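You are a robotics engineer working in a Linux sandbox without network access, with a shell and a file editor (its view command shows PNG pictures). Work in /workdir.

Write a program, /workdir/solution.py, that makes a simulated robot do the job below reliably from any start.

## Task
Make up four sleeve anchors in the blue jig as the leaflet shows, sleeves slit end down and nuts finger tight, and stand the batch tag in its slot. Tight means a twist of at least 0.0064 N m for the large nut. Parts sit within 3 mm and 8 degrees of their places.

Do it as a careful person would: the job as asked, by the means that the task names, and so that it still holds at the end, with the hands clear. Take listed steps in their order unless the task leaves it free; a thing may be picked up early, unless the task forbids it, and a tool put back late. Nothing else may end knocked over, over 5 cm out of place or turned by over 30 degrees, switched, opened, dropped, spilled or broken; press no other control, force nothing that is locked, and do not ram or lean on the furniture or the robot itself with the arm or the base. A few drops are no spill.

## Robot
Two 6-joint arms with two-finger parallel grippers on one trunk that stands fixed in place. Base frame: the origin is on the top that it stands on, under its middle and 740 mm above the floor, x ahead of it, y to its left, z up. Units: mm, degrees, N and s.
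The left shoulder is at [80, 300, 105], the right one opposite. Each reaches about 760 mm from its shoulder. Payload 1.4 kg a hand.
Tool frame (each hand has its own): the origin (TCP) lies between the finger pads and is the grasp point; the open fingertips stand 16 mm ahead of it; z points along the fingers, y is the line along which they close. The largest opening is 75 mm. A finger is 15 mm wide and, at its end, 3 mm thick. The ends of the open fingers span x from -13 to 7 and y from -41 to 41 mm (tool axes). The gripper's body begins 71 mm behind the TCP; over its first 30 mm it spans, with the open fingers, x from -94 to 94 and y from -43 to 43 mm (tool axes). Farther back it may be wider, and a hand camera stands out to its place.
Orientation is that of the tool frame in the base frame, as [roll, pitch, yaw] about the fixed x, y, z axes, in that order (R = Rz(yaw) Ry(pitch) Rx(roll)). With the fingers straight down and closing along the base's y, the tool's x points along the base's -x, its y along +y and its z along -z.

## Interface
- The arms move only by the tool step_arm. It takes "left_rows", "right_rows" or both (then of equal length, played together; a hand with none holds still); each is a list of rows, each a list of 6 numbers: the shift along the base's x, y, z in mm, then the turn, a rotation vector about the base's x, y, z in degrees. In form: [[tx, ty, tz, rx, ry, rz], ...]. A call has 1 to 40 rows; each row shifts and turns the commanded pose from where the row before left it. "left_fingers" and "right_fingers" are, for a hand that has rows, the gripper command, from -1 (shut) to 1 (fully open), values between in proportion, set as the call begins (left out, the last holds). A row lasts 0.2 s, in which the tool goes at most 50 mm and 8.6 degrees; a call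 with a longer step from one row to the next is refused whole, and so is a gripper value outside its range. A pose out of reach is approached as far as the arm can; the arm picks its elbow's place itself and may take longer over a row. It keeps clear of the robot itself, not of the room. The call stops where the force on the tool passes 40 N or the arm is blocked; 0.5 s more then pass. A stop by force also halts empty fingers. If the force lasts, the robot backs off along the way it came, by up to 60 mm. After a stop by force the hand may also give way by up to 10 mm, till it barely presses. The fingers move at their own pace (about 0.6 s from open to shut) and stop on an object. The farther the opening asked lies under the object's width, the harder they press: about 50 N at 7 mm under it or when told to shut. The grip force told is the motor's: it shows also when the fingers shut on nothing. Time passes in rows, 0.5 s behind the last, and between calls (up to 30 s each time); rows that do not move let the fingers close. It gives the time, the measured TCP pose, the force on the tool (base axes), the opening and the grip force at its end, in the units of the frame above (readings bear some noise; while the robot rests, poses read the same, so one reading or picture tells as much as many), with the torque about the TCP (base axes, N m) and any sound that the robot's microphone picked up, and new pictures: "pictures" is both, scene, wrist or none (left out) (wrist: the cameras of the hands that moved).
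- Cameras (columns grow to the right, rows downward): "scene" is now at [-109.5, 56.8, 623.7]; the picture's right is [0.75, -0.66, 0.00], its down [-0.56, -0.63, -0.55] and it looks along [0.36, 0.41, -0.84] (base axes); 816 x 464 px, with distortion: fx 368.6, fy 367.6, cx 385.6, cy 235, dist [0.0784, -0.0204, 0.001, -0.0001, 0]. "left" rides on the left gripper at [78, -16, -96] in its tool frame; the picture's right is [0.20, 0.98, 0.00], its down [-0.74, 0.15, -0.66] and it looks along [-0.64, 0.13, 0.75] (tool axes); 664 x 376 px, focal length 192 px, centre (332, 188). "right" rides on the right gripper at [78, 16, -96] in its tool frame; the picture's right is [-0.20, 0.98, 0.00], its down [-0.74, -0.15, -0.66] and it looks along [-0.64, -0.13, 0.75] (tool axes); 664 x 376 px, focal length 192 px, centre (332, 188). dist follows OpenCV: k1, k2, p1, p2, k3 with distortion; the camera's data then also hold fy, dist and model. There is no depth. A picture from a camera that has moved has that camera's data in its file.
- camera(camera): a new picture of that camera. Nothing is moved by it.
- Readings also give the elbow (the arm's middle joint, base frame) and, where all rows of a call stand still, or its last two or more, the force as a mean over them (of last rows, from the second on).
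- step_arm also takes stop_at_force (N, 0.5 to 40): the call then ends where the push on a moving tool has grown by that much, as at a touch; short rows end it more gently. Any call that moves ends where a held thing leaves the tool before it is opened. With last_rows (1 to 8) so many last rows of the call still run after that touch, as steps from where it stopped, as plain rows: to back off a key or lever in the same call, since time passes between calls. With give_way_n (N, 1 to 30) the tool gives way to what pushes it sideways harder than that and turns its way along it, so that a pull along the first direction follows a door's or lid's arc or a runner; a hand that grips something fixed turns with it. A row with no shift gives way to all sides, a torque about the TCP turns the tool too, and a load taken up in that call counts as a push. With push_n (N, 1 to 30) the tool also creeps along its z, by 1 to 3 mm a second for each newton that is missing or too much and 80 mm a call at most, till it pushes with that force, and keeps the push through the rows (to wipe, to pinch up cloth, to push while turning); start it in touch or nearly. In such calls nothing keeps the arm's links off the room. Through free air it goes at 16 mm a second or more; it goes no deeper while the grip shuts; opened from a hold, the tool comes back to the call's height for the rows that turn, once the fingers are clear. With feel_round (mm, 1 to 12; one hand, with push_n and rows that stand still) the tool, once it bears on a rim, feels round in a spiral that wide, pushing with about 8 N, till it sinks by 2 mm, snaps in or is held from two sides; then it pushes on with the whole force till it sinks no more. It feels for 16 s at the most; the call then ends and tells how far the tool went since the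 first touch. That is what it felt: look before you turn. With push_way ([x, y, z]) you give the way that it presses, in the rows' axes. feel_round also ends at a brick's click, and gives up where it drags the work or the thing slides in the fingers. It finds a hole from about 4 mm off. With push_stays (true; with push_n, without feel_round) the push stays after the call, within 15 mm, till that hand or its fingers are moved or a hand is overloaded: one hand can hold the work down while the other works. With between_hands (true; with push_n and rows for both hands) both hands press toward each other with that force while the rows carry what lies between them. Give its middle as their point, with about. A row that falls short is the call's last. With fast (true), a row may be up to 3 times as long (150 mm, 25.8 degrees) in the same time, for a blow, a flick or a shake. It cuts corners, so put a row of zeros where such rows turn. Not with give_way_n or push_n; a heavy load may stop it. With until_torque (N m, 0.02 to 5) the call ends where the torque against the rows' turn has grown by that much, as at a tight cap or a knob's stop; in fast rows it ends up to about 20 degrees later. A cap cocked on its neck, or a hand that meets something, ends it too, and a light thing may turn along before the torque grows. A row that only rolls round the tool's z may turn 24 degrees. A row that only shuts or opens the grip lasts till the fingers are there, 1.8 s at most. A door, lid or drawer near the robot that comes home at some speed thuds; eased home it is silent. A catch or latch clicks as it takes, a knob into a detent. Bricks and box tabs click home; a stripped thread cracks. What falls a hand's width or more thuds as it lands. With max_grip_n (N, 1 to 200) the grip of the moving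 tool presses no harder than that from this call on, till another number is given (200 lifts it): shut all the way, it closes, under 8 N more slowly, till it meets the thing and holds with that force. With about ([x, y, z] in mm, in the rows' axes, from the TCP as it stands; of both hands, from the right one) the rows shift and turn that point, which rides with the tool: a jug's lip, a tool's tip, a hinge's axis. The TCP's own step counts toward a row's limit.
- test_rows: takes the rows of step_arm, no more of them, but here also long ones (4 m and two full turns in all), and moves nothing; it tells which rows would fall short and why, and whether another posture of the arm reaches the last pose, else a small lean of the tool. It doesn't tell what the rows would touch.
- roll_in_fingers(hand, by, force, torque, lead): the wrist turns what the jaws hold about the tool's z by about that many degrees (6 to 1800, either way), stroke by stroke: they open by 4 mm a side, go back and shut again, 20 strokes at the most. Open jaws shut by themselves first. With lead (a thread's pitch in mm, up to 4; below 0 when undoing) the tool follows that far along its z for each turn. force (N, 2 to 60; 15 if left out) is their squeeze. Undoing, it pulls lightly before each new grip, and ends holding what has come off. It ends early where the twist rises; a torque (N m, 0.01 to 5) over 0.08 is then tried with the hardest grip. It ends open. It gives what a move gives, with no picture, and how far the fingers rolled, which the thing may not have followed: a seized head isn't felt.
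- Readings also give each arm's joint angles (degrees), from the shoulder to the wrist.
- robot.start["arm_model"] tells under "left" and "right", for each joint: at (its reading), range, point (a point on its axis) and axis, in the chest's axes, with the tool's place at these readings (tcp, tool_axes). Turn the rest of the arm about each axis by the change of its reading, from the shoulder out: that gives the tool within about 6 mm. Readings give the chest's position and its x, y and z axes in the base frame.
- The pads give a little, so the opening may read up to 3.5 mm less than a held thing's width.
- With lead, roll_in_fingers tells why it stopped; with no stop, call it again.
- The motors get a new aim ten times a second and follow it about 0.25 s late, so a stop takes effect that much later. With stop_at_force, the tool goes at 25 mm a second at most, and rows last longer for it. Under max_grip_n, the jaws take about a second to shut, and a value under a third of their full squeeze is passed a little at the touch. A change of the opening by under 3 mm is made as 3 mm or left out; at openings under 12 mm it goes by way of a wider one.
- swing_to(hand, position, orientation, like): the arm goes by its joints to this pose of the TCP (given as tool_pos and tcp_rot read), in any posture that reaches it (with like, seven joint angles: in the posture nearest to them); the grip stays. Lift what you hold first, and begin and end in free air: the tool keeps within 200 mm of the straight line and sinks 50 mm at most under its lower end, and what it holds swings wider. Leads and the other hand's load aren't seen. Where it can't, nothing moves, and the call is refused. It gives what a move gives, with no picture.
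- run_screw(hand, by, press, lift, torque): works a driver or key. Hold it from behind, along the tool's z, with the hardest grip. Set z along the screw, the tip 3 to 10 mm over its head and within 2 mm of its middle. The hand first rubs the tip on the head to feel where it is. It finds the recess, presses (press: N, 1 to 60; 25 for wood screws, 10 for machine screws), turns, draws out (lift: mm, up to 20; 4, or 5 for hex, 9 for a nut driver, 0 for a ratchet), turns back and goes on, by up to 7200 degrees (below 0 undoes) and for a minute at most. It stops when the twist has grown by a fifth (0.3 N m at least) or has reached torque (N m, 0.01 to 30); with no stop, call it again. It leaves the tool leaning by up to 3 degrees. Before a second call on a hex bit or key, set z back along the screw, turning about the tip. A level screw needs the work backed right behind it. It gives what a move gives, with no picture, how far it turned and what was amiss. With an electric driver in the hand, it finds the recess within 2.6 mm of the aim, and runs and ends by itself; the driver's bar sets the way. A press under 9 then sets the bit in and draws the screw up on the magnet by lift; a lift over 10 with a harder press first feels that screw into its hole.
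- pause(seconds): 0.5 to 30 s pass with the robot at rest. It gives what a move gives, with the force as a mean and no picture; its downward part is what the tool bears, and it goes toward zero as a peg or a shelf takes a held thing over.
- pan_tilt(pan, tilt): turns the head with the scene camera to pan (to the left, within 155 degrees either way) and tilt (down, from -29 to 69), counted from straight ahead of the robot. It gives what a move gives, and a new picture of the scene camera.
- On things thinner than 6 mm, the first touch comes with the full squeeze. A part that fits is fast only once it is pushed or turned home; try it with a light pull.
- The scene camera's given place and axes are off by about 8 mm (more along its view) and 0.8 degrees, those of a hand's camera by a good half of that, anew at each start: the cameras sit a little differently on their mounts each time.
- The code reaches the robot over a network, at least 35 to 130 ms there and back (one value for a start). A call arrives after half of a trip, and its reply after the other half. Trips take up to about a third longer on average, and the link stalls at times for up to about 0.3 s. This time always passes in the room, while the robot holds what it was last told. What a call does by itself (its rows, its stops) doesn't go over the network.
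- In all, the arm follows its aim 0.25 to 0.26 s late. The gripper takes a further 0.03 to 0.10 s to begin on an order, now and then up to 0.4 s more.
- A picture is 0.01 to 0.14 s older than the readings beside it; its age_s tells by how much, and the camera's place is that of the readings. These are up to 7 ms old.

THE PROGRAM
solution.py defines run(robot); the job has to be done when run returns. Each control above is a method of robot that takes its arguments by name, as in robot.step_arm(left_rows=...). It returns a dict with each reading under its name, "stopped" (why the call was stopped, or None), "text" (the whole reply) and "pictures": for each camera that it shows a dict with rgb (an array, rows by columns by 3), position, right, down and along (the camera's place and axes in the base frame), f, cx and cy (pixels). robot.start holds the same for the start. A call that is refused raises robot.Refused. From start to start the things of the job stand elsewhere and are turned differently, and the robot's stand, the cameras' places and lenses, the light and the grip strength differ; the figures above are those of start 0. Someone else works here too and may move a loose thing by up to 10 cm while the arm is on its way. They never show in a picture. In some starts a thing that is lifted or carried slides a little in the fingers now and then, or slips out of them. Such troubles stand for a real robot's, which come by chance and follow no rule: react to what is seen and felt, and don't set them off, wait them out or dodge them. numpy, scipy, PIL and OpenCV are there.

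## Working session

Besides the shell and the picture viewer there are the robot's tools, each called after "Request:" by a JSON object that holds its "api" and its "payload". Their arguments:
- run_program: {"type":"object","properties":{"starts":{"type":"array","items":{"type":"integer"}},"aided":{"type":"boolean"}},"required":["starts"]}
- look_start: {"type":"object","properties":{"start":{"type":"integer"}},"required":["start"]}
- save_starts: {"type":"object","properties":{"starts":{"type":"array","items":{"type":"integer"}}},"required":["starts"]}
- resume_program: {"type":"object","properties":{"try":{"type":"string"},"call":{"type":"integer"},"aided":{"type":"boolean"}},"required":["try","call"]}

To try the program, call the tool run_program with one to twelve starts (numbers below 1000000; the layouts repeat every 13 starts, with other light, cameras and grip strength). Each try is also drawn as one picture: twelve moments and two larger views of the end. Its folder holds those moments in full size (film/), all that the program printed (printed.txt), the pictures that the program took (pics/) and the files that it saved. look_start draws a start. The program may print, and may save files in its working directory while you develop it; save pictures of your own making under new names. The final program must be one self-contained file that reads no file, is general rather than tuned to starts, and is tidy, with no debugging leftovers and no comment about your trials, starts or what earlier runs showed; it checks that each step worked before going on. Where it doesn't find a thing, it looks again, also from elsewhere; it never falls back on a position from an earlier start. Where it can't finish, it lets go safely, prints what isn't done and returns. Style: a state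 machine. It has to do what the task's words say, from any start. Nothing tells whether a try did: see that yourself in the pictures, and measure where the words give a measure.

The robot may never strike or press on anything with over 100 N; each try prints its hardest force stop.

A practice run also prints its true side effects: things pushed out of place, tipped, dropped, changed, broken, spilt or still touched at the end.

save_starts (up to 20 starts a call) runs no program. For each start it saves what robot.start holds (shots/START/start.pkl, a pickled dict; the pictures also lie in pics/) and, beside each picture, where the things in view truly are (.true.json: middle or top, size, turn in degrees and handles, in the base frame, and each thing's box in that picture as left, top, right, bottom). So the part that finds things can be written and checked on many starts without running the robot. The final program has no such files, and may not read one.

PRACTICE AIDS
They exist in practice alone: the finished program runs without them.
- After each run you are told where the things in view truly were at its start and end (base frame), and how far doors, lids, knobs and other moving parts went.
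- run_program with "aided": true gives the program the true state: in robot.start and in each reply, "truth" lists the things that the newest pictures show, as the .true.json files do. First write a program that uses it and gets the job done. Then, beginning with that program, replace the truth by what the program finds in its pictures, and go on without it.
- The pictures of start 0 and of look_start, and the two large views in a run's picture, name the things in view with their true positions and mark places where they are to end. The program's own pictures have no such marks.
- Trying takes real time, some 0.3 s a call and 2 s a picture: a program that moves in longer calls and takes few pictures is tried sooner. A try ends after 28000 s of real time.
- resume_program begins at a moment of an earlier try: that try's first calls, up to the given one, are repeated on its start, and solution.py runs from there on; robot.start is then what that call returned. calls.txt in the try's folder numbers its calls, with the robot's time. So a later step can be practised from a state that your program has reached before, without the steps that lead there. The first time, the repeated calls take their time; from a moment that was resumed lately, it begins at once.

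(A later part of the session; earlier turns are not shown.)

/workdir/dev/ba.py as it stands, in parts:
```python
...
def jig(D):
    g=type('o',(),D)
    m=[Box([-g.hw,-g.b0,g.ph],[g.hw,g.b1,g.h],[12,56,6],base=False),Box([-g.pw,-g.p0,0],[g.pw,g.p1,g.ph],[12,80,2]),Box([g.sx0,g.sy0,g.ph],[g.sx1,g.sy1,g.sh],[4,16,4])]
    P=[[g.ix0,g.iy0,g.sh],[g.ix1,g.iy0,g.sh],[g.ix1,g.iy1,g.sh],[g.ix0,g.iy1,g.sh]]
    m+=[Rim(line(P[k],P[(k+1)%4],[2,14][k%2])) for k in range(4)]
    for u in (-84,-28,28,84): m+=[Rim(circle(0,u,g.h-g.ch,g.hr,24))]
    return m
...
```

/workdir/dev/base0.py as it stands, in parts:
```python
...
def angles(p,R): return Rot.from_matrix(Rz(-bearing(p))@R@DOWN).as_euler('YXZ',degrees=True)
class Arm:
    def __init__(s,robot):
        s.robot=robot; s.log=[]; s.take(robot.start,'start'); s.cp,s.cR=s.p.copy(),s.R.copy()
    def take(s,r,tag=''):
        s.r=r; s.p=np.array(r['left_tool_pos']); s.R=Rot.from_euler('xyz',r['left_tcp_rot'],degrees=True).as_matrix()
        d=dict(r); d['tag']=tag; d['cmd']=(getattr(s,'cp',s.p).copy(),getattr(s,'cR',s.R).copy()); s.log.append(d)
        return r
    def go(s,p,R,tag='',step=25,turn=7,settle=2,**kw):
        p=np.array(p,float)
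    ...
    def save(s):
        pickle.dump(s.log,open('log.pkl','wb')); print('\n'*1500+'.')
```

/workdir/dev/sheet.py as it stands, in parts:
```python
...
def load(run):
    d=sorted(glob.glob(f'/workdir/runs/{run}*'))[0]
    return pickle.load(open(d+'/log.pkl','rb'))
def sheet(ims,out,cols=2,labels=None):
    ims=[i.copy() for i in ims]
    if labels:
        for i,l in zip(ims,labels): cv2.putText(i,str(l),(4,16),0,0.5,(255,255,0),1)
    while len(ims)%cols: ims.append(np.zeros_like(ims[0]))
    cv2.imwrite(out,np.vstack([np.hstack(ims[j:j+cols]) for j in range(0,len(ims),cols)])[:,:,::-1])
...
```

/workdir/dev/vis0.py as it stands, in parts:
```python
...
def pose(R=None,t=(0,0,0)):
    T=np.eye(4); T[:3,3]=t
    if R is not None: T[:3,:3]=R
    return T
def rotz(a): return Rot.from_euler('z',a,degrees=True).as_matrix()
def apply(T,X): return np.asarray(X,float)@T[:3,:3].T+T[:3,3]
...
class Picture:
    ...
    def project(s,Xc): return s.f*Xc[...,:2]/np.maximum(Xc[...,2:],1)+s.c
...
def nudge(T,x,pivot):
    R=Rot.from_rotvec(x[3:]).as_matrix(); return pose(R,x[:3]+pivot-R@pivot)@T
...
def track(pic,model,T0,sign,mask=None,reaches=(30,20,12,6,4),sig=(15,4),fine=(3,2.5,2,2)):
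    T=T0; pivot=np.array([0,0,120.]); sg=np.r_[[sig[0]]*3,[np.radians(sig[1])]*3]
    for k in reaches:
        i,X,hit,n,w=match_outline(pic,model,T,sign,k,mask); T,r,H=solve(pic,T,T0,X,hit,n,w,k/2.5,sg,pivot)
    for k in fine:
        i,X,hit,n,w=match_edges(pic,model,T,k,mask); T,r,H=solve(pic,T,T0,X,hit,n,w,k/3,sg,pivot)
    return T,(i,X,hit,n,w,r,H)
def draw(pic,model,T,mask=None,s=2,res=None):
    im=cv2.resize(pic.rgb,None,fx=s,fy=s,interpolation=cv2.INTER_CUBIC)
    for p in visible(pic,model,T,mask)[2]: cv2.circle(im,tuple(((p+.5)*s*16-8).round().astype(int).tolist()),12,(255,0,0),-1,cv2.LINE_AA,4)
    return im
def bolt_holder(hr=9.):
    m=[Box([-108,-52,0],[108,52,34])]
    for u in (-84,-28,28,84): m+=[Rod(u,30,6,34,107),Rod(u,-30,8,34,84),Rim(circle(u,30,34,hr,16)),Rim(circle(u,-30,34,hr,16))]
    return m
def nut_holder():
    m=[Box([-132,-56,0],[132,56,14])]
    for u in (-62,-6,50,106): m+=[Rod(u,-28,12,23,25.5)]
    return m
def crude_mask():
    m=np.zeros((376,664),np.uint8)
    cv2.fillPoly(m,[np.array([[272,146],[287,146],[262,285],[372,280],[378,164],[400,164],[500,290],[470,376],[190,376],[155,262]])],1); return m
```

Request:
{"api": "run_program", "payload": {"starts": [0,3,6,9,11], "aided": true}}

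```text
start 0: the program ran to its end; ended at 76 s after 34 calls; force stops 0; side effects: none; picture: runs/007_start0/film.png
truly, at the start (base frame, mm): long anchor bolt middle [305.0, 93.0, 58.0], turned 114.0 degrees; long slit sleeve middle [329.0, 38.0, 46.0], turned 124.0 degrees; large washer middle [297.0, 581.0, 24.0], turned 92.0 degrees; long anchor bolt middle [254.0, 70.0, 58.0], turned 114.0 degrees; long slit sleeve middle [278.0, 15.0, 46.0], turned 89.0 degrees; large washer middle [241.0, 578.0, 24.0], turned 92.0 degrees; long anchor bolt middle [203.0, 47.0, 58.0], turned 114.0 degrees; long slit sleeve middle [227.0, -8.0, 46.0], turned 149.0 degrees; large washer middle [185.0, 576.0, 24.0], turned 92.0 degrees; long anchor bolt middle [151.0, 24.0, 58.0], turned 114.0 degrees; long slit sleeve middle [176.0, -31.0, 46.0], turned 114.0 degrees; large washer middle [129.0, 574.0, 24.0], turned 92.0 degrees; batch tag middle [70.0, 599.0, 42.0], turned 92.0 degrees; large nut middle [295.0, 637.0, 19.0], turned 92.0 degrees; large nut middle [239.0, 634.0, 19.0], turned 105.0 degrees; large nut middle [183.0, 632.0, 19.0], turned 118.0 degrees
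truly, at the end (base frame, mm): long anchor bolt middle [305.0, 93.0, 58.0], turned 114.0 degrees; long slit sleeve middle [329.0, 38.0, 46.0], turned 124.0 degrees; large washer middle [297.0, 581.0, 24.0], turned 92.0 degrees; long anchor bolt middle [254.0, 70.0, 58.0], turned 114.0 degrees; long slit sleeve middle [278.0, 15.0, 46.0], turned 89.0 degrees; large washer middle [241.0, 578.0, 24.0], turned 92.0 degrees; long anchor bolt middle [203.0, 47.0, 58.0], turned 114.0 degrees; long slit sleeve middle [227.0, -8.0, 46.0], turned 149.0 degrees; large washer middle [185.0, 576.0, 24.0], turned 92.0 degrees; long anchor bolt middle [151.0, 24.0, 58.0], turned 114.0 degrees; long slit sleeve middle [176.0, -31.0, 46.0], turned 114.0 degrees; large washer middle [129.0, 574.0, 24.0], turned 92.0 degrees; batch tag middle [70.0, 599.0, 42.0], turned 92.0 degrees; large nut middle [295.0, 637.0, 19.0], turned 92.0 degrees; large nut middle [239.0, 634.0, 19.0], turned 105.0 degrees; large nut middle [183.0, 632.0, 19.0], turned 118.0 degrees
0.5 -0.3  0.1] rot [ 0.5  0.7 -0.5] q [-39.3  -0.8  95.2  85.8  90.8   0.1] F [-0.4  0.3 -0.7] w 74.8  
nh     t=63.7 cmd [178.3 553.8 160. ] err [-1.6 -3.6  0.3] rot [ 0.1  0.3 -0.1] q [-64.8  11.   84.5  84.5  90.3   0. ] F [-1.2 -2.1 -1.3] w 74.8  
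nh     t=65.2 cmd [186.8 571.9 110. ] err [-0.4  0.2  2.3] rot [ 0.8 -0.  -0.2] q [-64.9  15.1  90.2  74.   90.3  -0.1] F [-0.3 -0.2  1.3] w 74.8  
nh     t=67.8 cmd [137.6 589.8 110. ] err [ 0.1  0.4 -1.8] rot [-0.4  0.4 -0.8] q [-79.6  14.4  92.2  73.8  90.3  34.6] F [1.2 2.8 0.8] w 74.8  
nh     t=71.6 cmd [210.  559.8 110. ] err [-0.8  0.1 -2. ] rot [-0.3  0.2  0.3] q [-55.3  14.1  92.6  73.6  90.  -35. ] F [1.4 2.1 0.9] w 74.8  
nh     t=73.8 cmd [240.  611.8 110. ] err [ 0.9 -2.2  1.5] rot [ 0.2 -0.  -0.9] q [-59.6  29.5  70.3  80.   90.   -0.5] F [-1.5 -3.8 -1.4] w 74.8  
nh     t=75.7 cmd [162.6 581.9 140. ] err [1.8 0.3 0.1] rot [-0.2  0.1 -0.5] q [-69.7  -2.4 103.3  59.3  89.9  -0.2] F [0.4 3.2 1.8] w 74.8  




























































































































































































































































































































































































































































































































































































































































































































































































































































































































































































































































































































































































































































































































































































































































































































































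.
51.04146218299866

start 3: the program ran to its end; ended at 75 s after 34 calls; force stops 0; side effects: none; picture: runs/007_start3/film.png
truly, at the start (base frame, mm): long anchor bolt middle [270.0, 123.0, 58.0], turned 84.0 degrees; long slit sleeve middle [264.0, 64.0, 46.0], turned 94.0 degrees; large washer middle [295.0, 560.0, 24.0], turned 87.0 degrees; long anchor bolt middle [215.0, 129.0, 58.0], turned 84.0 degrees; long slit sleeve middle [208.0, 69.0, 46.0], turned 59.0 degrees; large washer middle [239.0, 563.0, 24.0], turned 87.0 degrees; long anchor bolt middle [159.0, 135.0, 58.0], turned 84.0 degrees; long slit sleeve middle [153.0, 75.0, 46.0], turned 119.0 degrees; large washer middle [183.0, 566.0, 24.0], turned 87.0 degrees; long anchor bolt middle [103.0, 141.0, 58.0], turned 84.0 degrees; long slit sleeve middle [97.0, 81.0, 46.0], turned 84.0 degrees; large washer middle [127.0, 568.0, 24.0], turned 87.0 degrees; batch tag middle [70.0, 599.0, 42.0], turned 87.0 degrees; large nut middle [297.0, 616.0, 19.0], turned 87.0 degrees; large nut middle [241.0, 619.0, 19.0], turned 100.0 degrees; large nut middle [185.0, 622.0, 19.0], turned 113.0 degrees
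truly, at the end (base frame, mm): long anchor bolt middle [270.0, 123.0, 58.0], turned 84.0 degrees; long slit sleeve middle [264.0, 64.0, 46.0], turned 94.0 degrees; large washer middle [295.0, 560.0, 24.0], turned 87.0 degrees; long anchor bolt middle [215.0, 129.0, 58.0], turned 84.0 degrees; long slit sleeve middle [208.0, 69.0, 46.0], turned 59.0 degrees; large washer middle [239.0, 563.0, 24.0], turned 87.0 degrees; long anchor bolt middle [159.0, 135.0, 58.0], turned 84.0 degrees; long slit sleeve middle [153.0, 75.0, 46.0], turned 119.0 degrees; large washer middle [183.0, 566.0, 24.0], turned 87.0 degrees; long anchor bolt middle [103.0, 141.0, 58.0], turned 84.0 degrees; long slit sleeve middle [97.0, 81.0, 46.0], turned 84.0 degrees; large washer middle [127.0, 568.0, 24.0], turned 87.0 degrees; batch tag middle [70.0, 599.0, 42.0], turned 87.0 degrees; large nut middle [297.0, 616.0, 19.0], turned 87.0 degrees; large nut middle [241.0, 619.0, 19.0], turned 100.0 degrees; large nut middle [185.0, 622.0, 19.0], turned 113.0 degrees
[-0.7 -1.6  0.1] rot [0.1 0.1 0. ] q [-39.8  -1.4  95.7  85.7  90.1   0.3] F [-2.4 -2.9 -1.7] w 74.9  
nh     t=62.8 cmd [178.3 553.8 160. ] err [ 0.2 -3.   1.4] rot [ 0.1  0.2 -0.3] q [-64.6  11.4  83.7  84.9  90.2   0. ] F [-1.1 -3.  -0.9] w 74.9  
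nh     t=64.4 cmd [186.8 571.9 110. ] err [0.1 0.4 4.2] rot [ 0.5 -0.  -0.5] q [-64.9  15.4  89.4  74.7  90.2  -0.3] F [0.1 0.2 1.6] w 74.9  
nh     t=66.9 cmd [137.6 589.8 110. ] err [ 1.2  0.  -0.9] rot [-0.4  0.1 -0.7] q [-79.5  14.2  92.2  73.9  90.1  34.8] F [ 0.3  2.5 -0.3] w 74.9  
nh     t=70.7 cmd [210.  559.8 110. ] err [-0.4  0.8 -1.3] rot [-0.3  0.2  0.5] q [-55.3  14.3  92.2  73.9  90.  -34.9] F [0.9 2.6 2.2] w 74.9  
nh     t=72.8 cmd [240.  611.8 110. ] err [ 1.1 -1.8  1. ] rot [ 0.3 -0.2 -0.6] q [-59.7  29.4  70.5  79.6  90.   -0.3] F [-0.8 -1.7 -0.5] w 74.9  
nh     t=74.8 cmd [162.6 581.9 140. ] err [ 0.7  1.1 -0.7] rot [-0.2  0.5  0.1] q [-69.7  -2.2 103.3  59.2  90.5   0.2] F [1.1 2.2 2.3] w 74.9  




























































































































































































































































































































































































































































































































































































































































































































































































































































































































































































































































































































































































































































































































































































































































































































































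.
52.537630558013916

start 6: the program ran to its end; ended at 75 s after 34 calls; force stops 0; side effects: none; picture: runs/007_start6/film.png
truly, at the start (base frame, mm): long anchor bolt middle [287.0, -99.0, 58.0], turned 72.0 degrees; long slit sleeve middle [269.0, -157.0, 46.0], turned 82.0 degrees; long anchor bolt middle [234.0, -82.0, 58.0], turned 72.0 degrees; long slit sleeve middle [215.0, -139.0, 46.0], turned 47.0 degrees; long anchor bolt middle [180.0, -65.0, 58.0], turned 72.0 degrees; long slit sleeve middle [162.0, -122.0, 46.0], turned 107.0 degrees; large washer middle [140.0, 453.0, 24.0], turned 85.0 degrees; long anchor bolt middle [127.0, -48.0, 58.0], turned 72.0 degrees; long slit sleeve middle [109.0, -105.0, 46.0], turned 72.0 degrees; large washer middle [84.0, 458.0, 24.0], turned 85.0 degrees; batch tag middle [29.0, 491.0, 42.0], turned 85.0 degrees; large nut middle [201.0, 503.0, 19.0], turned 98.0 degrees; large nut middle [145.0, 508.0, 19.0], turned 111.0 degrees; large nut middle [89.0, 514.0, 19.0], turned 124.0 degrees; red box middle [215.0, -380.0, 21.0], turned -176.0 degrees; drilled bolt holder middle [198.0, -102.0, 17.0], turned 72.0 degrees
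truly, at the end (base frame, mm): long anchor bolt middle [287.0, -99.0, 58.0], turned 72.0 degrees; long slit sleeve middle [269.0, -157.0, 46.0], turned 82.0 degrees; large washer middle [251.0, 442.0, 24.0], turned 85.0 degrees; long anchor bolt middle [234.0, -82.0, 58.0], turned 72.0 degrees; long slit sleeve middle [215.0, -139.0, 46.0], turned 47.0 degrees; large washer middle [195.0, 447.0, 24.0], turned 85.0 degrees; long anchor bolt middle [180.0, -65.0, 58.0], turned 72.0 degrees; long slit sleeve middle [162.0, -122.0, 46.0], turned 107.0 degrees; long anchor bolt middle [127.0, -48.0, 58.0], turned 72.0 degrees; long slit sleeve middle [109.0, -105.0, 46.0], turned 72.0 degrees; large washer middle [84.0, 458.0, 24.0], turned 85.0 degrees; batch tag middle [29.0, 491.0, 42.0], turned 85.0 degrees; large nut middle [256.0, 498.0, 19.0], turned 85.0 degrees; large nut middle [89.0, 514.0, 19.0], turned 124.0 degrees; nut and washer holder middle [148.0, 480.0, 14.0], turned 85.0 degrees; red box middle [215.0, -380.0, 21.0], turned -176.0 degrees
err [-0.1 -0.3  1.3] rot [0.3 0.1 0. ] q [-39.8  -1.2  95.1  85.9  90.3   0.2] F [ 0.  -0.9 -0.5] w 74.5  
nh     t=63.3 cmd [178.3 553.8 160. ] err [-2.2 -3.5  1.3] rot [ 0.1  0.3 -0.2] q [-64.9  11.   84.2  84.8  90.3  -0.1] F [ 0.8 -1.9 -1.5] w 74.5  
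nh     t=64.9 cmd [186.8 571.9 110. ] err [-1.1 -0.1  4.9] rot [ 0.9 -0.1 -0.3] q [-65.   14.9  89.8  74.5  90.3  -0.3] F [0.6 0.6 0.9] w 74.5  
nh     t=67.5 cmd [137.6 589.8 110. ] err [ 0.9 -0.4 -2. ] rot [-0.3  0.1 -0.6] q [-79.6  14.   92.7  73.6  90.1  34.8] F [0.3 3.1 0.7] w 74.5  
nh     t=71.2 cmd [210.  559.8 110. ] err [-0.9  1.7 -1.6] rot [-0.3 -0.   0.6] q [-55.6  14.3  92.2  73.8  89.8 -35. ] F [0.6 1.9 0.3] w 74.5  
nh     t=73.4 cmd [240.  611.8 110. ] err [ 0.6 -1.3  1.7] rot [ 0.3 -0.2 -0.6] q [-59.8  29.6  70.2  80.   90.   -0.4] F [-1.7 -3.3 -1. ] w 74.5  
nh     t=75.3 cmd [162.6 581.9 140. ] err [1.4 0.1 0.8] rot [-0.3  0.2 -0.3] q [-69.7  -2.3 103.1  59.6  90.2   0. ] F [0.8 1.5 0.2] w 74.5  




























































































































































































































































































































































































































































































































































































































































































































































































































































































































































































































































































































































































































































































































































































































































































































































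.
51.48311948776245

start 9: the program ran to its end; ended at 76 s after 34 calls; force stops 0; side effects: none; picture: runs/007_start9/film.png
truly, at the start (base frame, mm): long anchor bolt middle [315.0, 175.0, 58.0], turned 125.0 degrees; long slit sleeve middle [349.0, 126.0, 46.0], turned 135.0 degrees; large washer middle [315.0, 630.0, 24.0], turned 122.0 degrees; long anchor bolt middle [269.0, 143.0, 58.0], turned 125.0 degrees; long slit sleeve middle [303.0, 94.0, 46.0], turned 100.0 degrees; large washer middle [268.0, 601.0, 24.0], turned 122.0 degrees; long anchor bolt middle [222.0, 112.0, 58.0], turned 125.0 degrees; long slit sleeve middle [256.0, 62.0, 46.0], turned 160.0 degrees; large washer middle [220.0, 571.0, 24.0], turned 122.0 degrees; long anchor bolt middle [176.0, 80.0, 58.0], turned 125.0 degrees; long slit sleeve middle [210.0, 30.0, 46.0], turned 125.0 degrees; large washer middle [172.0, 542.0, 24.0], turned 122.0 degrees; batch tag middle [108.0, 535.0, 42.0], turned 122.0 degrees; large nut middle [286.0, 678.0, 19.0], turned 122.0 degrees; large nut middle [238.0, 648.0, 19.0], turned 135.0 degrees; large nut middle [190.0, 619.0, 19.0], turned 148.0 degrees
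truly, at the end (base frame, mm): long anchor bolt middle [315.0, 175.0, 58.0], turned 125.0 degrees; long slit sleeve middle [349.0, 126.0, 46.0], turned 135.0 degrees; large washer middle [315.0, 630.0, 24.0], turned 122.0 degrees; long anchor bolt middle [269.0, 143.0, 58.0], turned 125.0 degrees; long slit sleeve middle [303.0, 94.0, 46.0], turned 100.0 degrees; large washer middle [268.0, 601.0, 24.0], turned 122.0 degrees; long anchor bolt middle [222.0, 112.0, 58.0], turned 125.0 degrees; long slit sleeve middle [256.0, 62.0, 46.0], turned 160.0 degrees; large washer middle [220.0, 571.0, 24.0], turned 122.0 degrees; long anchor bolt middle [176.0, 80.0, 58.0], turned 125.0 degrees; long slit sleeve middle [210.0, 30.0, 46.0], turned 125.0 degrees; large washer middle [172.0, 542.0, 24.0], turned 122.0 degrees; batch tag middle [108.0, 535.0, 42.0], turned 122.0 degrees; large nut middle [286.0, 678.0, 19.0], turned 122.0 degrees; large nut middle [238.0, 648.0, 19.0], turned 135.0 degrees; large nut middle [190.0, 619.0, 19.0], turned 148.0 degrees
1.9 -2.1 -0.1] rot [ 0.   0.3 -0.1] q [-39.8  -1.4  95.8  85.9  90.2   0.1] F [-1.1 -1.3 -0.1] w 75.0  
nh     t=63.4 cmd [178.3 553.8 160. ] err [-0.8 -3.1  1.3] rot [ 0.1  0.2 -0.3] q [-64.8  11.2  84.   84.8  90.2   0. ] F [-0.9 -3.2 -1.6] w 75.0  
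nh     t=65.0 cmd [186.8 571.9 110. ] err [0.4 0.1 4.9] rot [ 0.7 -0.1 -0.1] q [-64.8  15.3  89.4  74.7  90.2   0. ] F [ 0.7 -0.1  0.9] w 75.0  
nh     t=67.5 cmd [137.6 589.8 110. ] err [ 0.7  0.3 -1.4] rot [-0.3  0.2 -0.7] q [-79.6  14.3  92.3  73.8  90.1  34.7] F [1.4 2.4 0.6] w 75.0  
nh     t=71.3 cmd [210.  559.8 110. ] err [ 0.3  1.1 -1.1] rot [-0.4  0.2  0.3] q [-55.3  14.4  92.   74.   89.9 -35. ] F [1.5 1.7 0.4] w 75.0  
nh     t=73.5 cmd [240.  611.8 110. ] err [ 0.4 -1.9  1.6] rot [ 0.3 -0.2 -0.4] q [-59.8  29.3  70.5  79.8  90.   -0.2] F [-1.7 -3.9 -1.4] w 75.0  
nh     t=75.5 cmd [162.6 581.9 140. ] err [ 1.5 -0.2  0.7] rot [-0.5  0.5 -0.2] q [-69.6  -2.1 102.9  59.9  90.4   0.1] F [1.  2.  1.9] w 75.0  




























































































































































































































































































































































































































































































































































































































































































































































































































































































































































































































































































































































































































































































































































































































































































































































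.
53.83353781700134

start 11: the program ran to its end; ended at 76 s after 34 calls; force stops 0; side effects: none; picture: runs/007_start11/film.png
truly, at the start (base frame, mm): long anchor bolt middle [246.0, 115.0, 58.0], turned 118.0 degrees; long slit sleeve middle [275.0, 62.0, 46.0], turned 128.0 degrees; large washer middle [264.0, 586.0, 24.0], turned 72.0 degrees; long anchor bolt middle [197.0, 88.0, 58.0], turned 118.0 degrees; long slit sleeve middle [226.0, 35.0, 46.0], turned 93.0 degrees; large washer middle [210.0, 604.0, 24.0], turned 72.0 degrees; long anchor bolt middle [148.0, 62.0, 58.0], turned 118.0 degrees; long slit sleeve middle [176.0, 9.0, 46.0], turned 153.0 degrees; large washer middle [157.0, 621.0, 24.0], turned 72.0 degrees; long anchor bolt middle [99.0, 35.0, 58.0], turned 118.0 degrees; long slit sleeve middle [127.0, -18.0, 46.0], turned 118.0 degrees; large washer middle [104.0, 638.0, 24.0], turned 72.0 degrees; batch tag middle [57.0, 682.0, 42.0], turned 72.0 degrees; large nut middle [281.0, 640.0, 19.0], turned 72.0 degrees; large nut middle [227.0, 657.0, 19.0], turned 85.0 degrees; large nut middle [174.0, 674.0, 19.0], turned 98.0 degrees
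truly, at the end (base frame, mm): long anchor bolt middle [246.0, 115.0, 58.0], turned 118.0 degrees; long slit sleeve middle [275.0, 62.0, 46.0], turned 128.0 degrees; large washer middle [264.0, 586.0, 24.0], turned 72.0 degrees; long anchor bolt middle [197.0, 88.0, 58.0], turned 118.0 degrees; long slit sleeve middle [226.0, 35.0, 46.0], turned 93.0 degrees; large washer middle [210.0, 604.0, 24.0], turned 72.0 degrees; long anchor bolt middle [148.0, 62.0, 58.0], turned 118.0 degrees; long slit sleeve middle [176.0, 9.0, 46.0], turned 153.0 degrees; large washer middle [157.0, 621.0, 24.0], turned 72.0 degrees; long anchor bolt middle [99.0, 35.0, 58.0], turned 118.0 degrees; long slit sleeve middle [127.0, -18.0, 46.0], turned 118.0 degrees; large washer middle [104.0, 638.0, 24.0], turned 72.0 degrees; batch tag middle [57.0, 682.0, 42.0], turned 72.0 degrees; large nut middle [281.0, 640.0, 19.0], turned 72.0 degrees; large nut middle [227.0, 657.0, 19.0], turned 85.0 degrees; large nut middle [174.0, 674.0, 19.0], turned 98.0 degrees
rr [0.3 1.7 0.6] rot [0.4 0.2 0. ] q [-40.   -0.9  95.1  85.7  90.4   0. ] F [1.6 0.5 1.5] w 74.5  
nh     t=63.6 cmd [178.3 553.8 160. ] err [-0.8 -3.   1.3] rot [ 0.2  0.1 -0.2] q [-64.8  11.3  83.9  84.8  90.2   0. ] F [-0.1 -3.1 -1.2] w 74.5  
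nh     t=65.2 cmd [186.8 571.9 110. ] err [-0.8 -0.9  3.5] rot [ 0.6 -0.1 -0.2] q [-64.9  15.   90.1  74.3  90.2  -0.1] F [-1.4  0.2  0.8] w 74.5  
nh     t=67.8 cmd [137.6 589.8 110. ] err [ 0.1 -0.1 -1.7] rot [-0.4  0.1 -0.6] q [-79.7  14.2  92.4  73.8  90.1  34.6] F [1.  3.1 1. ] w 74.5  
nh     t=71.5 cmd [210.  559.8 110. ] err [-0.3  0.7 -1.5] rot [-0.4  0.3  0.2] q [-55.3  14.4  92.1  74.   90.  -35.2] F [1.5 2.4 0.3] w 74.5  
nh     t=73.7 cmd [240.  611.8 110. ] err [ 1.7 -0.8  2. ] rot [ 0.4 -0.1 -0.6] q [-59.6  29.7  69.9  80.   90.   -0.2] F [-2.8 -5.7 -1.8] w 74.5  
nh     t=75.7 cmd [162.6 581.9 140. ] err [ 1.1 -0.1  0.3] rot [-0.4  0.3 -0.3] q [-69.7  -2.3 103.2  59.6  90.2  -0.1] F [1.6 2.3 2.5] w 74.5  




























































































































































































































































































































































































































































































































































































































































































































































































































































































































































































































































































































































































































































































































































































































































































































































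.
51.744773149490356
```

```bash
cd /workdir; python3 - <<'EOF'
s=open('dev/base0.py').read()
s=s.replace("class Arm:","LOG=open('dev.txt','w')\ndef print(*a): LOG.write(' '.join(map(str,a))+'\\n'); LOG.flush()\nclass Arm:").replace("; print('\\n'*1500+'.')","")
open('dev/base0.py','w').write(s)
EOF
cat > dev/t3.py <<'EOF'
import sys; sys.path[:0]=['dev','.']
from ba import *; import json
np.set_printoptions(precision=1,suppress=True,linewidth=200)
DJ=dict(hw=23.5,b0=114,b1=114,h=35.2,ph=8.7,pw=23.5,p0=138.1,p1=184.5,sx0=-18.5,sx1=-2.5,sy0=120.3,sy1=180.9,sh=24.1,ix0=-13.1,ix1=-7.1,iy0=124,iy1=177.1,ch=1.3,hr=8.26)
mask=crude_mask(); MJ=jig(DJ)
def truth_poses(L):
    TB=TN=None; W={};B={}
    for d in L:
        for t in d.get('truth',[]):
            if t['name']=='batch tag': TN=pose(rotz(t['yaw']-90),[*t['centre'][:2],0])@pose(None,[120,0,0]); tag=t['centre'][:2]
            if t['name']=='large washer': W[tuple(t['centre'][:2])]=1
            if t['name']=='long anchor bolt': B[tuple(t['centre'][:2])]=1
    def fit(P,U,v):
        P=np.array(sorted(P)); d=np.polyfit(U,P,1); R=rotz(np.degrees(np.arctan2(d[0,1],d[0,0]))); return pose(R,[*d[1],0])@pose(None,[0,-v,0])
    return fit(B,[-84,-28,28,84],30),(fit(W,[-62,-6,50,106],-28) if len(W)==4 else TN)
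def score(res): return (res[4]*np.exp(-.5*(res[5]/.5)**2)).sum()/max(len(res[4]),1)
def best(pic,model,T0,sign):
    out=[]
    for rx in (0,-3,3):
        for sig in ((15,4),(15,1.5)):
            T,res=track(pic,model,nudge(T0,np.r_[0,0,0,np.radians(rx),0,0],np.array([0,0,120.])),sign,mask,sig=sig); out.append((score(res),T,res))
    return max(out,key=lambda o:o[0])
if __name__=='__main__':
  ALL={}
  for st in (0,3,6,9,11):
    L=load(f'007_start{st}'); TB,TN=truth_poses(L); obs=[]; TJ=None
    for k,d in enumerate(L):
        if d['tag'] not in('finger','jig','bh','nh'): continue
        pic=Picture(d['pictures']['left'])
        if TJ is None:
            v,u=np.nonzero((pic.warm<-.5)[:170]); r=np.c_[(u-332)/pic.f,(v-188)/pic.f,np.ones(len(u))]@pic.T[:3,:3].T; P=pic.T[:3,3]+r*((30-pic.T[2,3])/r[:,2:])
            P=P[np.linalg.norm(P-np.median(P,0),axis=1)<250]; (cx,cy),(w,h),a=cv2.minAreaRect(P[:,:2].astype(np.float32)); a=(a+45)%90-45
            TJ=pose(rotz(a),[cx,cy,0])@pose(None,[0,-23,0]); print(st,'jig',TJ[:2,3],a)
        name={'finger':'jig'}.get(d['tag'],d['tag']); model,TO,sg={'jig':(MJ,TJ,-1),'bh':(bolt_holder(),TB,1),'nh':(nut_holder(),TN,1)}[name]
        sc,T,res=best(pic,model,inv(pic.T)@TO,sg)
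        obs.append(dict(k=k,name=name,T=T,H=res[6],score=sc,n=len(res[4]),cam=pic.T,q=np.array(d['left_joint angles']),tool=pose(Rot.from_euler('xyz',d['left_tcp_rot'],degrees=True).as_matrix(),d['left_tool_pos'])))
    print(np.round([o['score']*100 for o in obs]))
    ALL[st]=dict(obs=obs,TB=TB,TN=TN,TJ=TJ,M=L[0]['arm_model']['left'])
  pickle.dump(ALL,open('tmp/obs.pkl','wb'))
EOF
time python3 dev/t3.py
cat > dev/t4.py <<'EOF'
import sys; sys.path[:0]=['dev','.']
from ba import *; import kin
np.set_printoptions(precision=1,suppress=True,linewidth=200)
ALL=pickle.load(open('tmp/obs.pkl','rb'))
def six(x): return pose(Rot.from_rotvec(np.radians(x[3:])).as_matrix(),x[:3])
for st,A in ALL.items():
    obs=[o for o in A['obs'] if o['score']>.4 and o['n']>150]; M=A['M']
    for o in obs: o['q']=kin.ik(o['tool'][:3,3],o['tool'][:3,:3],o['q'])[0]; o['fk']=pose(*kin.fk(o['q'])[::-1])
    mount=inv(obs[0]['tool'])@obs[0]['cam']
    def res(x,full=False):
        out=[];E=[]
        for o in obs:
            q=o['q'].copy(); q[kin.IDX]+=x[6:12]; T=pose(None,[60,300,0])@six(x[:6])@pose(None,[-60,-300,0])@pose(*kin.fk(q)[::-1])
            C=T@pose(None,x[12:15])@mount@six(np.r_[0,0,0,x[15:18]])
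            TO={'jig':A['TJ']@six([x[18],x[19],0,0,0,x[20]]),'bh':A['TB'],'nh':A['TN']}[o['name']]
            D=inv(C)@TO@inv(o['T']); pv=np.array([0,0,120.]); e=np.r_[mount[:3,:3]@(apply(D,pv)-pv),mount[:3,:3]@np.degrees(Rot.from_matrix(D[:3,:3]).as_rotvec())]
            E.append(e); out+=list(e/[.7,.7,.7,.25,.25,.25])
        if full: return np.array(E)
        return np.r_[out,x/np.r_[[10]*3,[2]*3,[3]*6,[5]*3,[.4]*3,30,30,10]]
    s=least_squares(res,np.zeros(21),loss='soft_l1'); x=s.x; E=res(x,True)
    print(st,'base',x[:6],'joints',x[6:12],'mount',x[12:18],'jig',(A['TJ']@six([x[18],x[19],0,0,0,x[20]]))[:2,3],np.degrees(np.arctan2(A['TJ'][1,0],A['TJ'][0,0]))+x[20]); print('   mad',np.round(np.median(abs(E),0)*1.48,2).tolist())
    if st in(0,):
        for o,e in zip(obs,E): print('   ',o['k'],o['name'],e,round(o['score'],2),o['q'][kin.IDX])
EOF
time python3 dev/t4.py
```

```text
0 jig [215.  321.6] -0.2811431884765625
[64. 66. 66. 65. 65. 65. 76. 80. 56. 51. 52. 65. 51. 58. 52. 56. 63. 55. 54. 54. 58. 51. 55. 78. 72. 62. 78. 53. 73.]
3 jig [212.9 300.6] -0.0909576416015625
[61. 62. 62. 61. 62. 61. 81. 73. 61. 60. 61. 61. 60. 66. 58. 69. 58. 58. 59. 65. 59. 56. 51. 81. 77. 65. 68. 74. 79.]
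6 jig [213.6 207.8] 3.3651540279388428
[66. 66. 66. 66. 67. 67. 70. 72. 65. 56. 61. 69. 59. 68. 60. 80. 65. 57. 58. 60. 57. 55. 56. 90. 95. 84. 85. 89. 92.]
9 jig [215.3 321.2] -2.1902923583984375
[73. 73. 74. 73. 73. 74. 79. 81. 74. 71. 76. 73. 71. 75. 70. 78. 73. 69. 68. 70. 68. 66. 76. 77. 82. 79. 84. 87. 76.]
11 jig [210. 301.] 1.0840977430343628
[69. 69. 69. 70. 70. 69. 83. 87. 68. 63. 67. 72. 65. 78. 65. 73. 70. 66. 63. 70. 59. 61. 70. 71. 70. 72. 59. 71. 71.]
0 base [11.9  3.   2.8  0.  -1.3 -0.1] joints [ 0.2  1.   4.9 -2.4 -0.6  0.2] mount [-2.3 -2.5 -9.3 -0.2 -0.6 -0.3] jig [207.  313.4] -0.042796711215388666
   mad [1.55, 0.41, 1.02, 0.2, 0.69, 0.13]
    2 jig [-0.1 -0.1  1.4 -0.   3.6  0. ] 0.64 [  0.   -6.9 103.8  86.4  89.7  -0. ]
    3 jig [-0.5  0.1  1.4  0.1  3.8  0. ] 0.66 [  0.1  -7.1 103.8  86.4  89.8   0. ]
    4 jig [-1.   0.8  1.1  0.2  4.   0. ] 0.66 [  0.2  -7.3 103.9  86.4  89.8   0.1]
    5 jig [-1.  -0.3  1.7 -0.1  4.  -0. ] 0.65 [ -0.2  -7.3 103.9  86.4  89.7  -0.3]
    6 jig [-0.9  0.1  1.7 -0.1  3.9 -0.1] 0.65 [ -0.1  -7.3 103.8  86.4  89.8  -0.3]
    7 jig [-1.  -0.2  1.8 -0.1  4.  -0. ] 0.65 [ -0.2  -7.3 103.9  86.4  89.8  -0.3]
    9 jig [-2.2  0.5  0.2  3.3  3.4 -0.5] 0.76 [  9.7 -14.4 109.1  85.3  89.9 -39.7]
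    10 jig [10.  12.2  0.1  2.2 -2.3  0.2] 0.8 [ -9.4 -14.4 109.   85.3  90.2  40. ]
    11 jig [-11.4  -5.1  -6.3  -3.2  10.2  -0.1] 0.56 [-20.1 -14.3 113.3  81.2  90.2  -0. ]
    12 jig [ 6.7 -1.1 -0.4  0.4 -0.  -0.2] 0.51 [ 20.1 -15.1 113.7  81.   89.7   0.4]
    13 jig [ 4.3  0.3 -0.5 -0.  -0.2  0.1] 0.52 [  0.2 -15.  123.   71.8  90.1  -0.3]
    14 jig [-4.3 -0.7 -3.3 -4.1  6.3  0.1] 0.65 [ -5.8 -15.5 123.4  72.   90.2  23.8]
    15 jig [ 4.3 -1.3 -0.3  0.2 -0.4 -0.2] 0.51 [  6.  -15.6 123.5  72.1  90.  -23.5]
    16 jig [ 7.5  0.7 -1.3 -0.  -1.3  0.1] 0.58 [  0.3  -6.5 109.9  76.4  90.1  -0.5]
    17 jig [ 6.3 -0.  -0.5 -0.1 -0.1  0. ] 0.52 [  0.2 -16.6 117.3  79.1  90.1  -0.4]
    18 jig [10.   0.4 -2.5 -0.3 -0.5  0. ] 0.56 [  0.1 -19.2 105.4  79.7  90.1  -0.1]
    19 jig [-1.7  0.1  0.7 -0.   4.2  0.1] 0.63 [ -0.2  -5.9 105.6  87.2  90.   -0.2]
    21 bh [ 0.2 -1.  -0.6 -0.5 -0.2 -0. ] 0.55 [49.7 -8.8 95.1 74.  89.9  0.3]
    22 bh [-0.1  0.4 -0.7 -0.1 -0.1  0. ] 0.54 [50.  16.  78.1 85.8 89.8 -0. ]
    23 bh [ 0.1  0.2  1.1 -0.2 -0.4 -0.2] 0.54 [64.9  7.8 88.4 84.2 89.8  0.1]
    24 bh [ 0.4 -0.  -0.9  0.1 -0.1  0.3] 0.58 [36.5 14.5 79.7 85.4 90.2 25.9]
    25 bh [ 0.9  0.2 -0.3 -0.1 -0.  -0.2] 0.51 [ 54.3  19.   74.8  85.9  89.9 -35.2]
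    26 bh [-1.2 -0.1  0.2 -0.1  0.   0.3] 0.55 [50.2 15.4 72.3 72.9 90.1 -0.1]
    29 nh [ 4.1  0.   0.1  0.4 -0.5  0.2] 0.78 [-64.8  11.   84.4  84.5  90.3   0.1]
    30 nh [-0.  -0.  -0.3  0.4 -0.4  0.1] 0.72 [-64.9  15.1  90.2  74.   90.3  -0.1]
    31 nh [-0.1  0.2  0.2  0.1 -0.3 -0. ] 0.62 [-79.6  14.4  92.2  73.9  90.3  34.6]
    32 nh [ 0.3  0.4  0.8  0.1 -1.  -0.2] 0.78 [-55.3  14.1  92.6  73.6  90.  -35. ]
    33 nh [-0.  -1.3  0.2 -0.2  0.3 -0.2] 0.53 [-59.6  29.5  70.3  79.9  90.1  -0.5]
    34 nh [-2.4 -0.1 -0.3  0.3 -0.1  0.2] 0.73 [-69.7  -2.4 103.4  59.2  89.9  -0.2]
3 base [-13.9   3.8  22.4  -0.2  -0.8  -0.4] joints [  1.    1.4  10.1 -13.8   1.4   1. ] mount [  7.4   1.2 -35.4  -0.1   0.3   0.2] jig [204.1 314.3] 0.0279702834147591
   mad [5.77, 0.68, 1.36, 0.26, 0.61, 0.18]
6 base [-3.1 -4.2  1.5  0.1 -1.2 -0.1] joints [ 0.2  0.8 -0.4 -0.7  1.1 -2.5] mount [ 2.6  1.7 -5.3 -0.3  0.1  0.1] jig [213.9 209.2] 0.20222326592572415
   mad [0.87, 0.24, 0.44, 0.06, 0.63, 0.1]
9 base [ 2.   4.5 -1.   0.3 -1.3  0.2] joints [-0.5  1.3 -0.4  0.2 -2.7  0.7] mount [ 4.7  1.2 -7.7 -0.1 -0.2 -0.2] jig [215.2 310.7] -0.30469256159588287
   mad [0.45, 0.6, 0.35, 0.18, 0.45, 0.12]
11 base [ 3.1 -2.2 -3.  -0.  -1.4 -0.2] joints [ 0.4  1.3 -0.8  0.8  1.8 -0.3] mount [-2.6  3.2 -0.3  0.1 -0.3 -0.3] jig [215.6 310.7] -0.05059860361666968
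   mad [0.61, 0.45, 0.44, 0.17, 0.38, 0.21]
real	0m22.448s
user	0m22.498s
sys	0m0.112s

real	0m12.519s
user	0m12.662s
sys	0m0.048s
```

```bash
cd /workdir; cat > dev/t5.py <<'EOF'
import sys; sys.path[:0]=['dev','.']
from t3 import *
ALL=pickle.load(open('tmp/obs.pkl','rb')); ims=[]
for st,k in [(0,2),(0,17),(3,2),(3,17),(9,17),(6,17)]:
    L=load(f'007_start{st}'); o=[o for o in ALL[st]['obs'] if o['k']==k][0]; pic=Picture(L[k]['pictures']['left'])
    uv=pic.project(apply(o['T'],[0,110,20])).astype(int); x,y=uv[0]-110,max(0,uv[1]-60)
    im=draw(pic,MJ,o['T'],mask,4)[y*4:y*4+440,x*4:x*4+800]; ims.append(np.clip((im/255.)**.7*255,0,255).astype(np.uint8))
sheet(ims,'tmp/a.png')
EOF
python3 dev/t5.py
```

```text
(no output)
```

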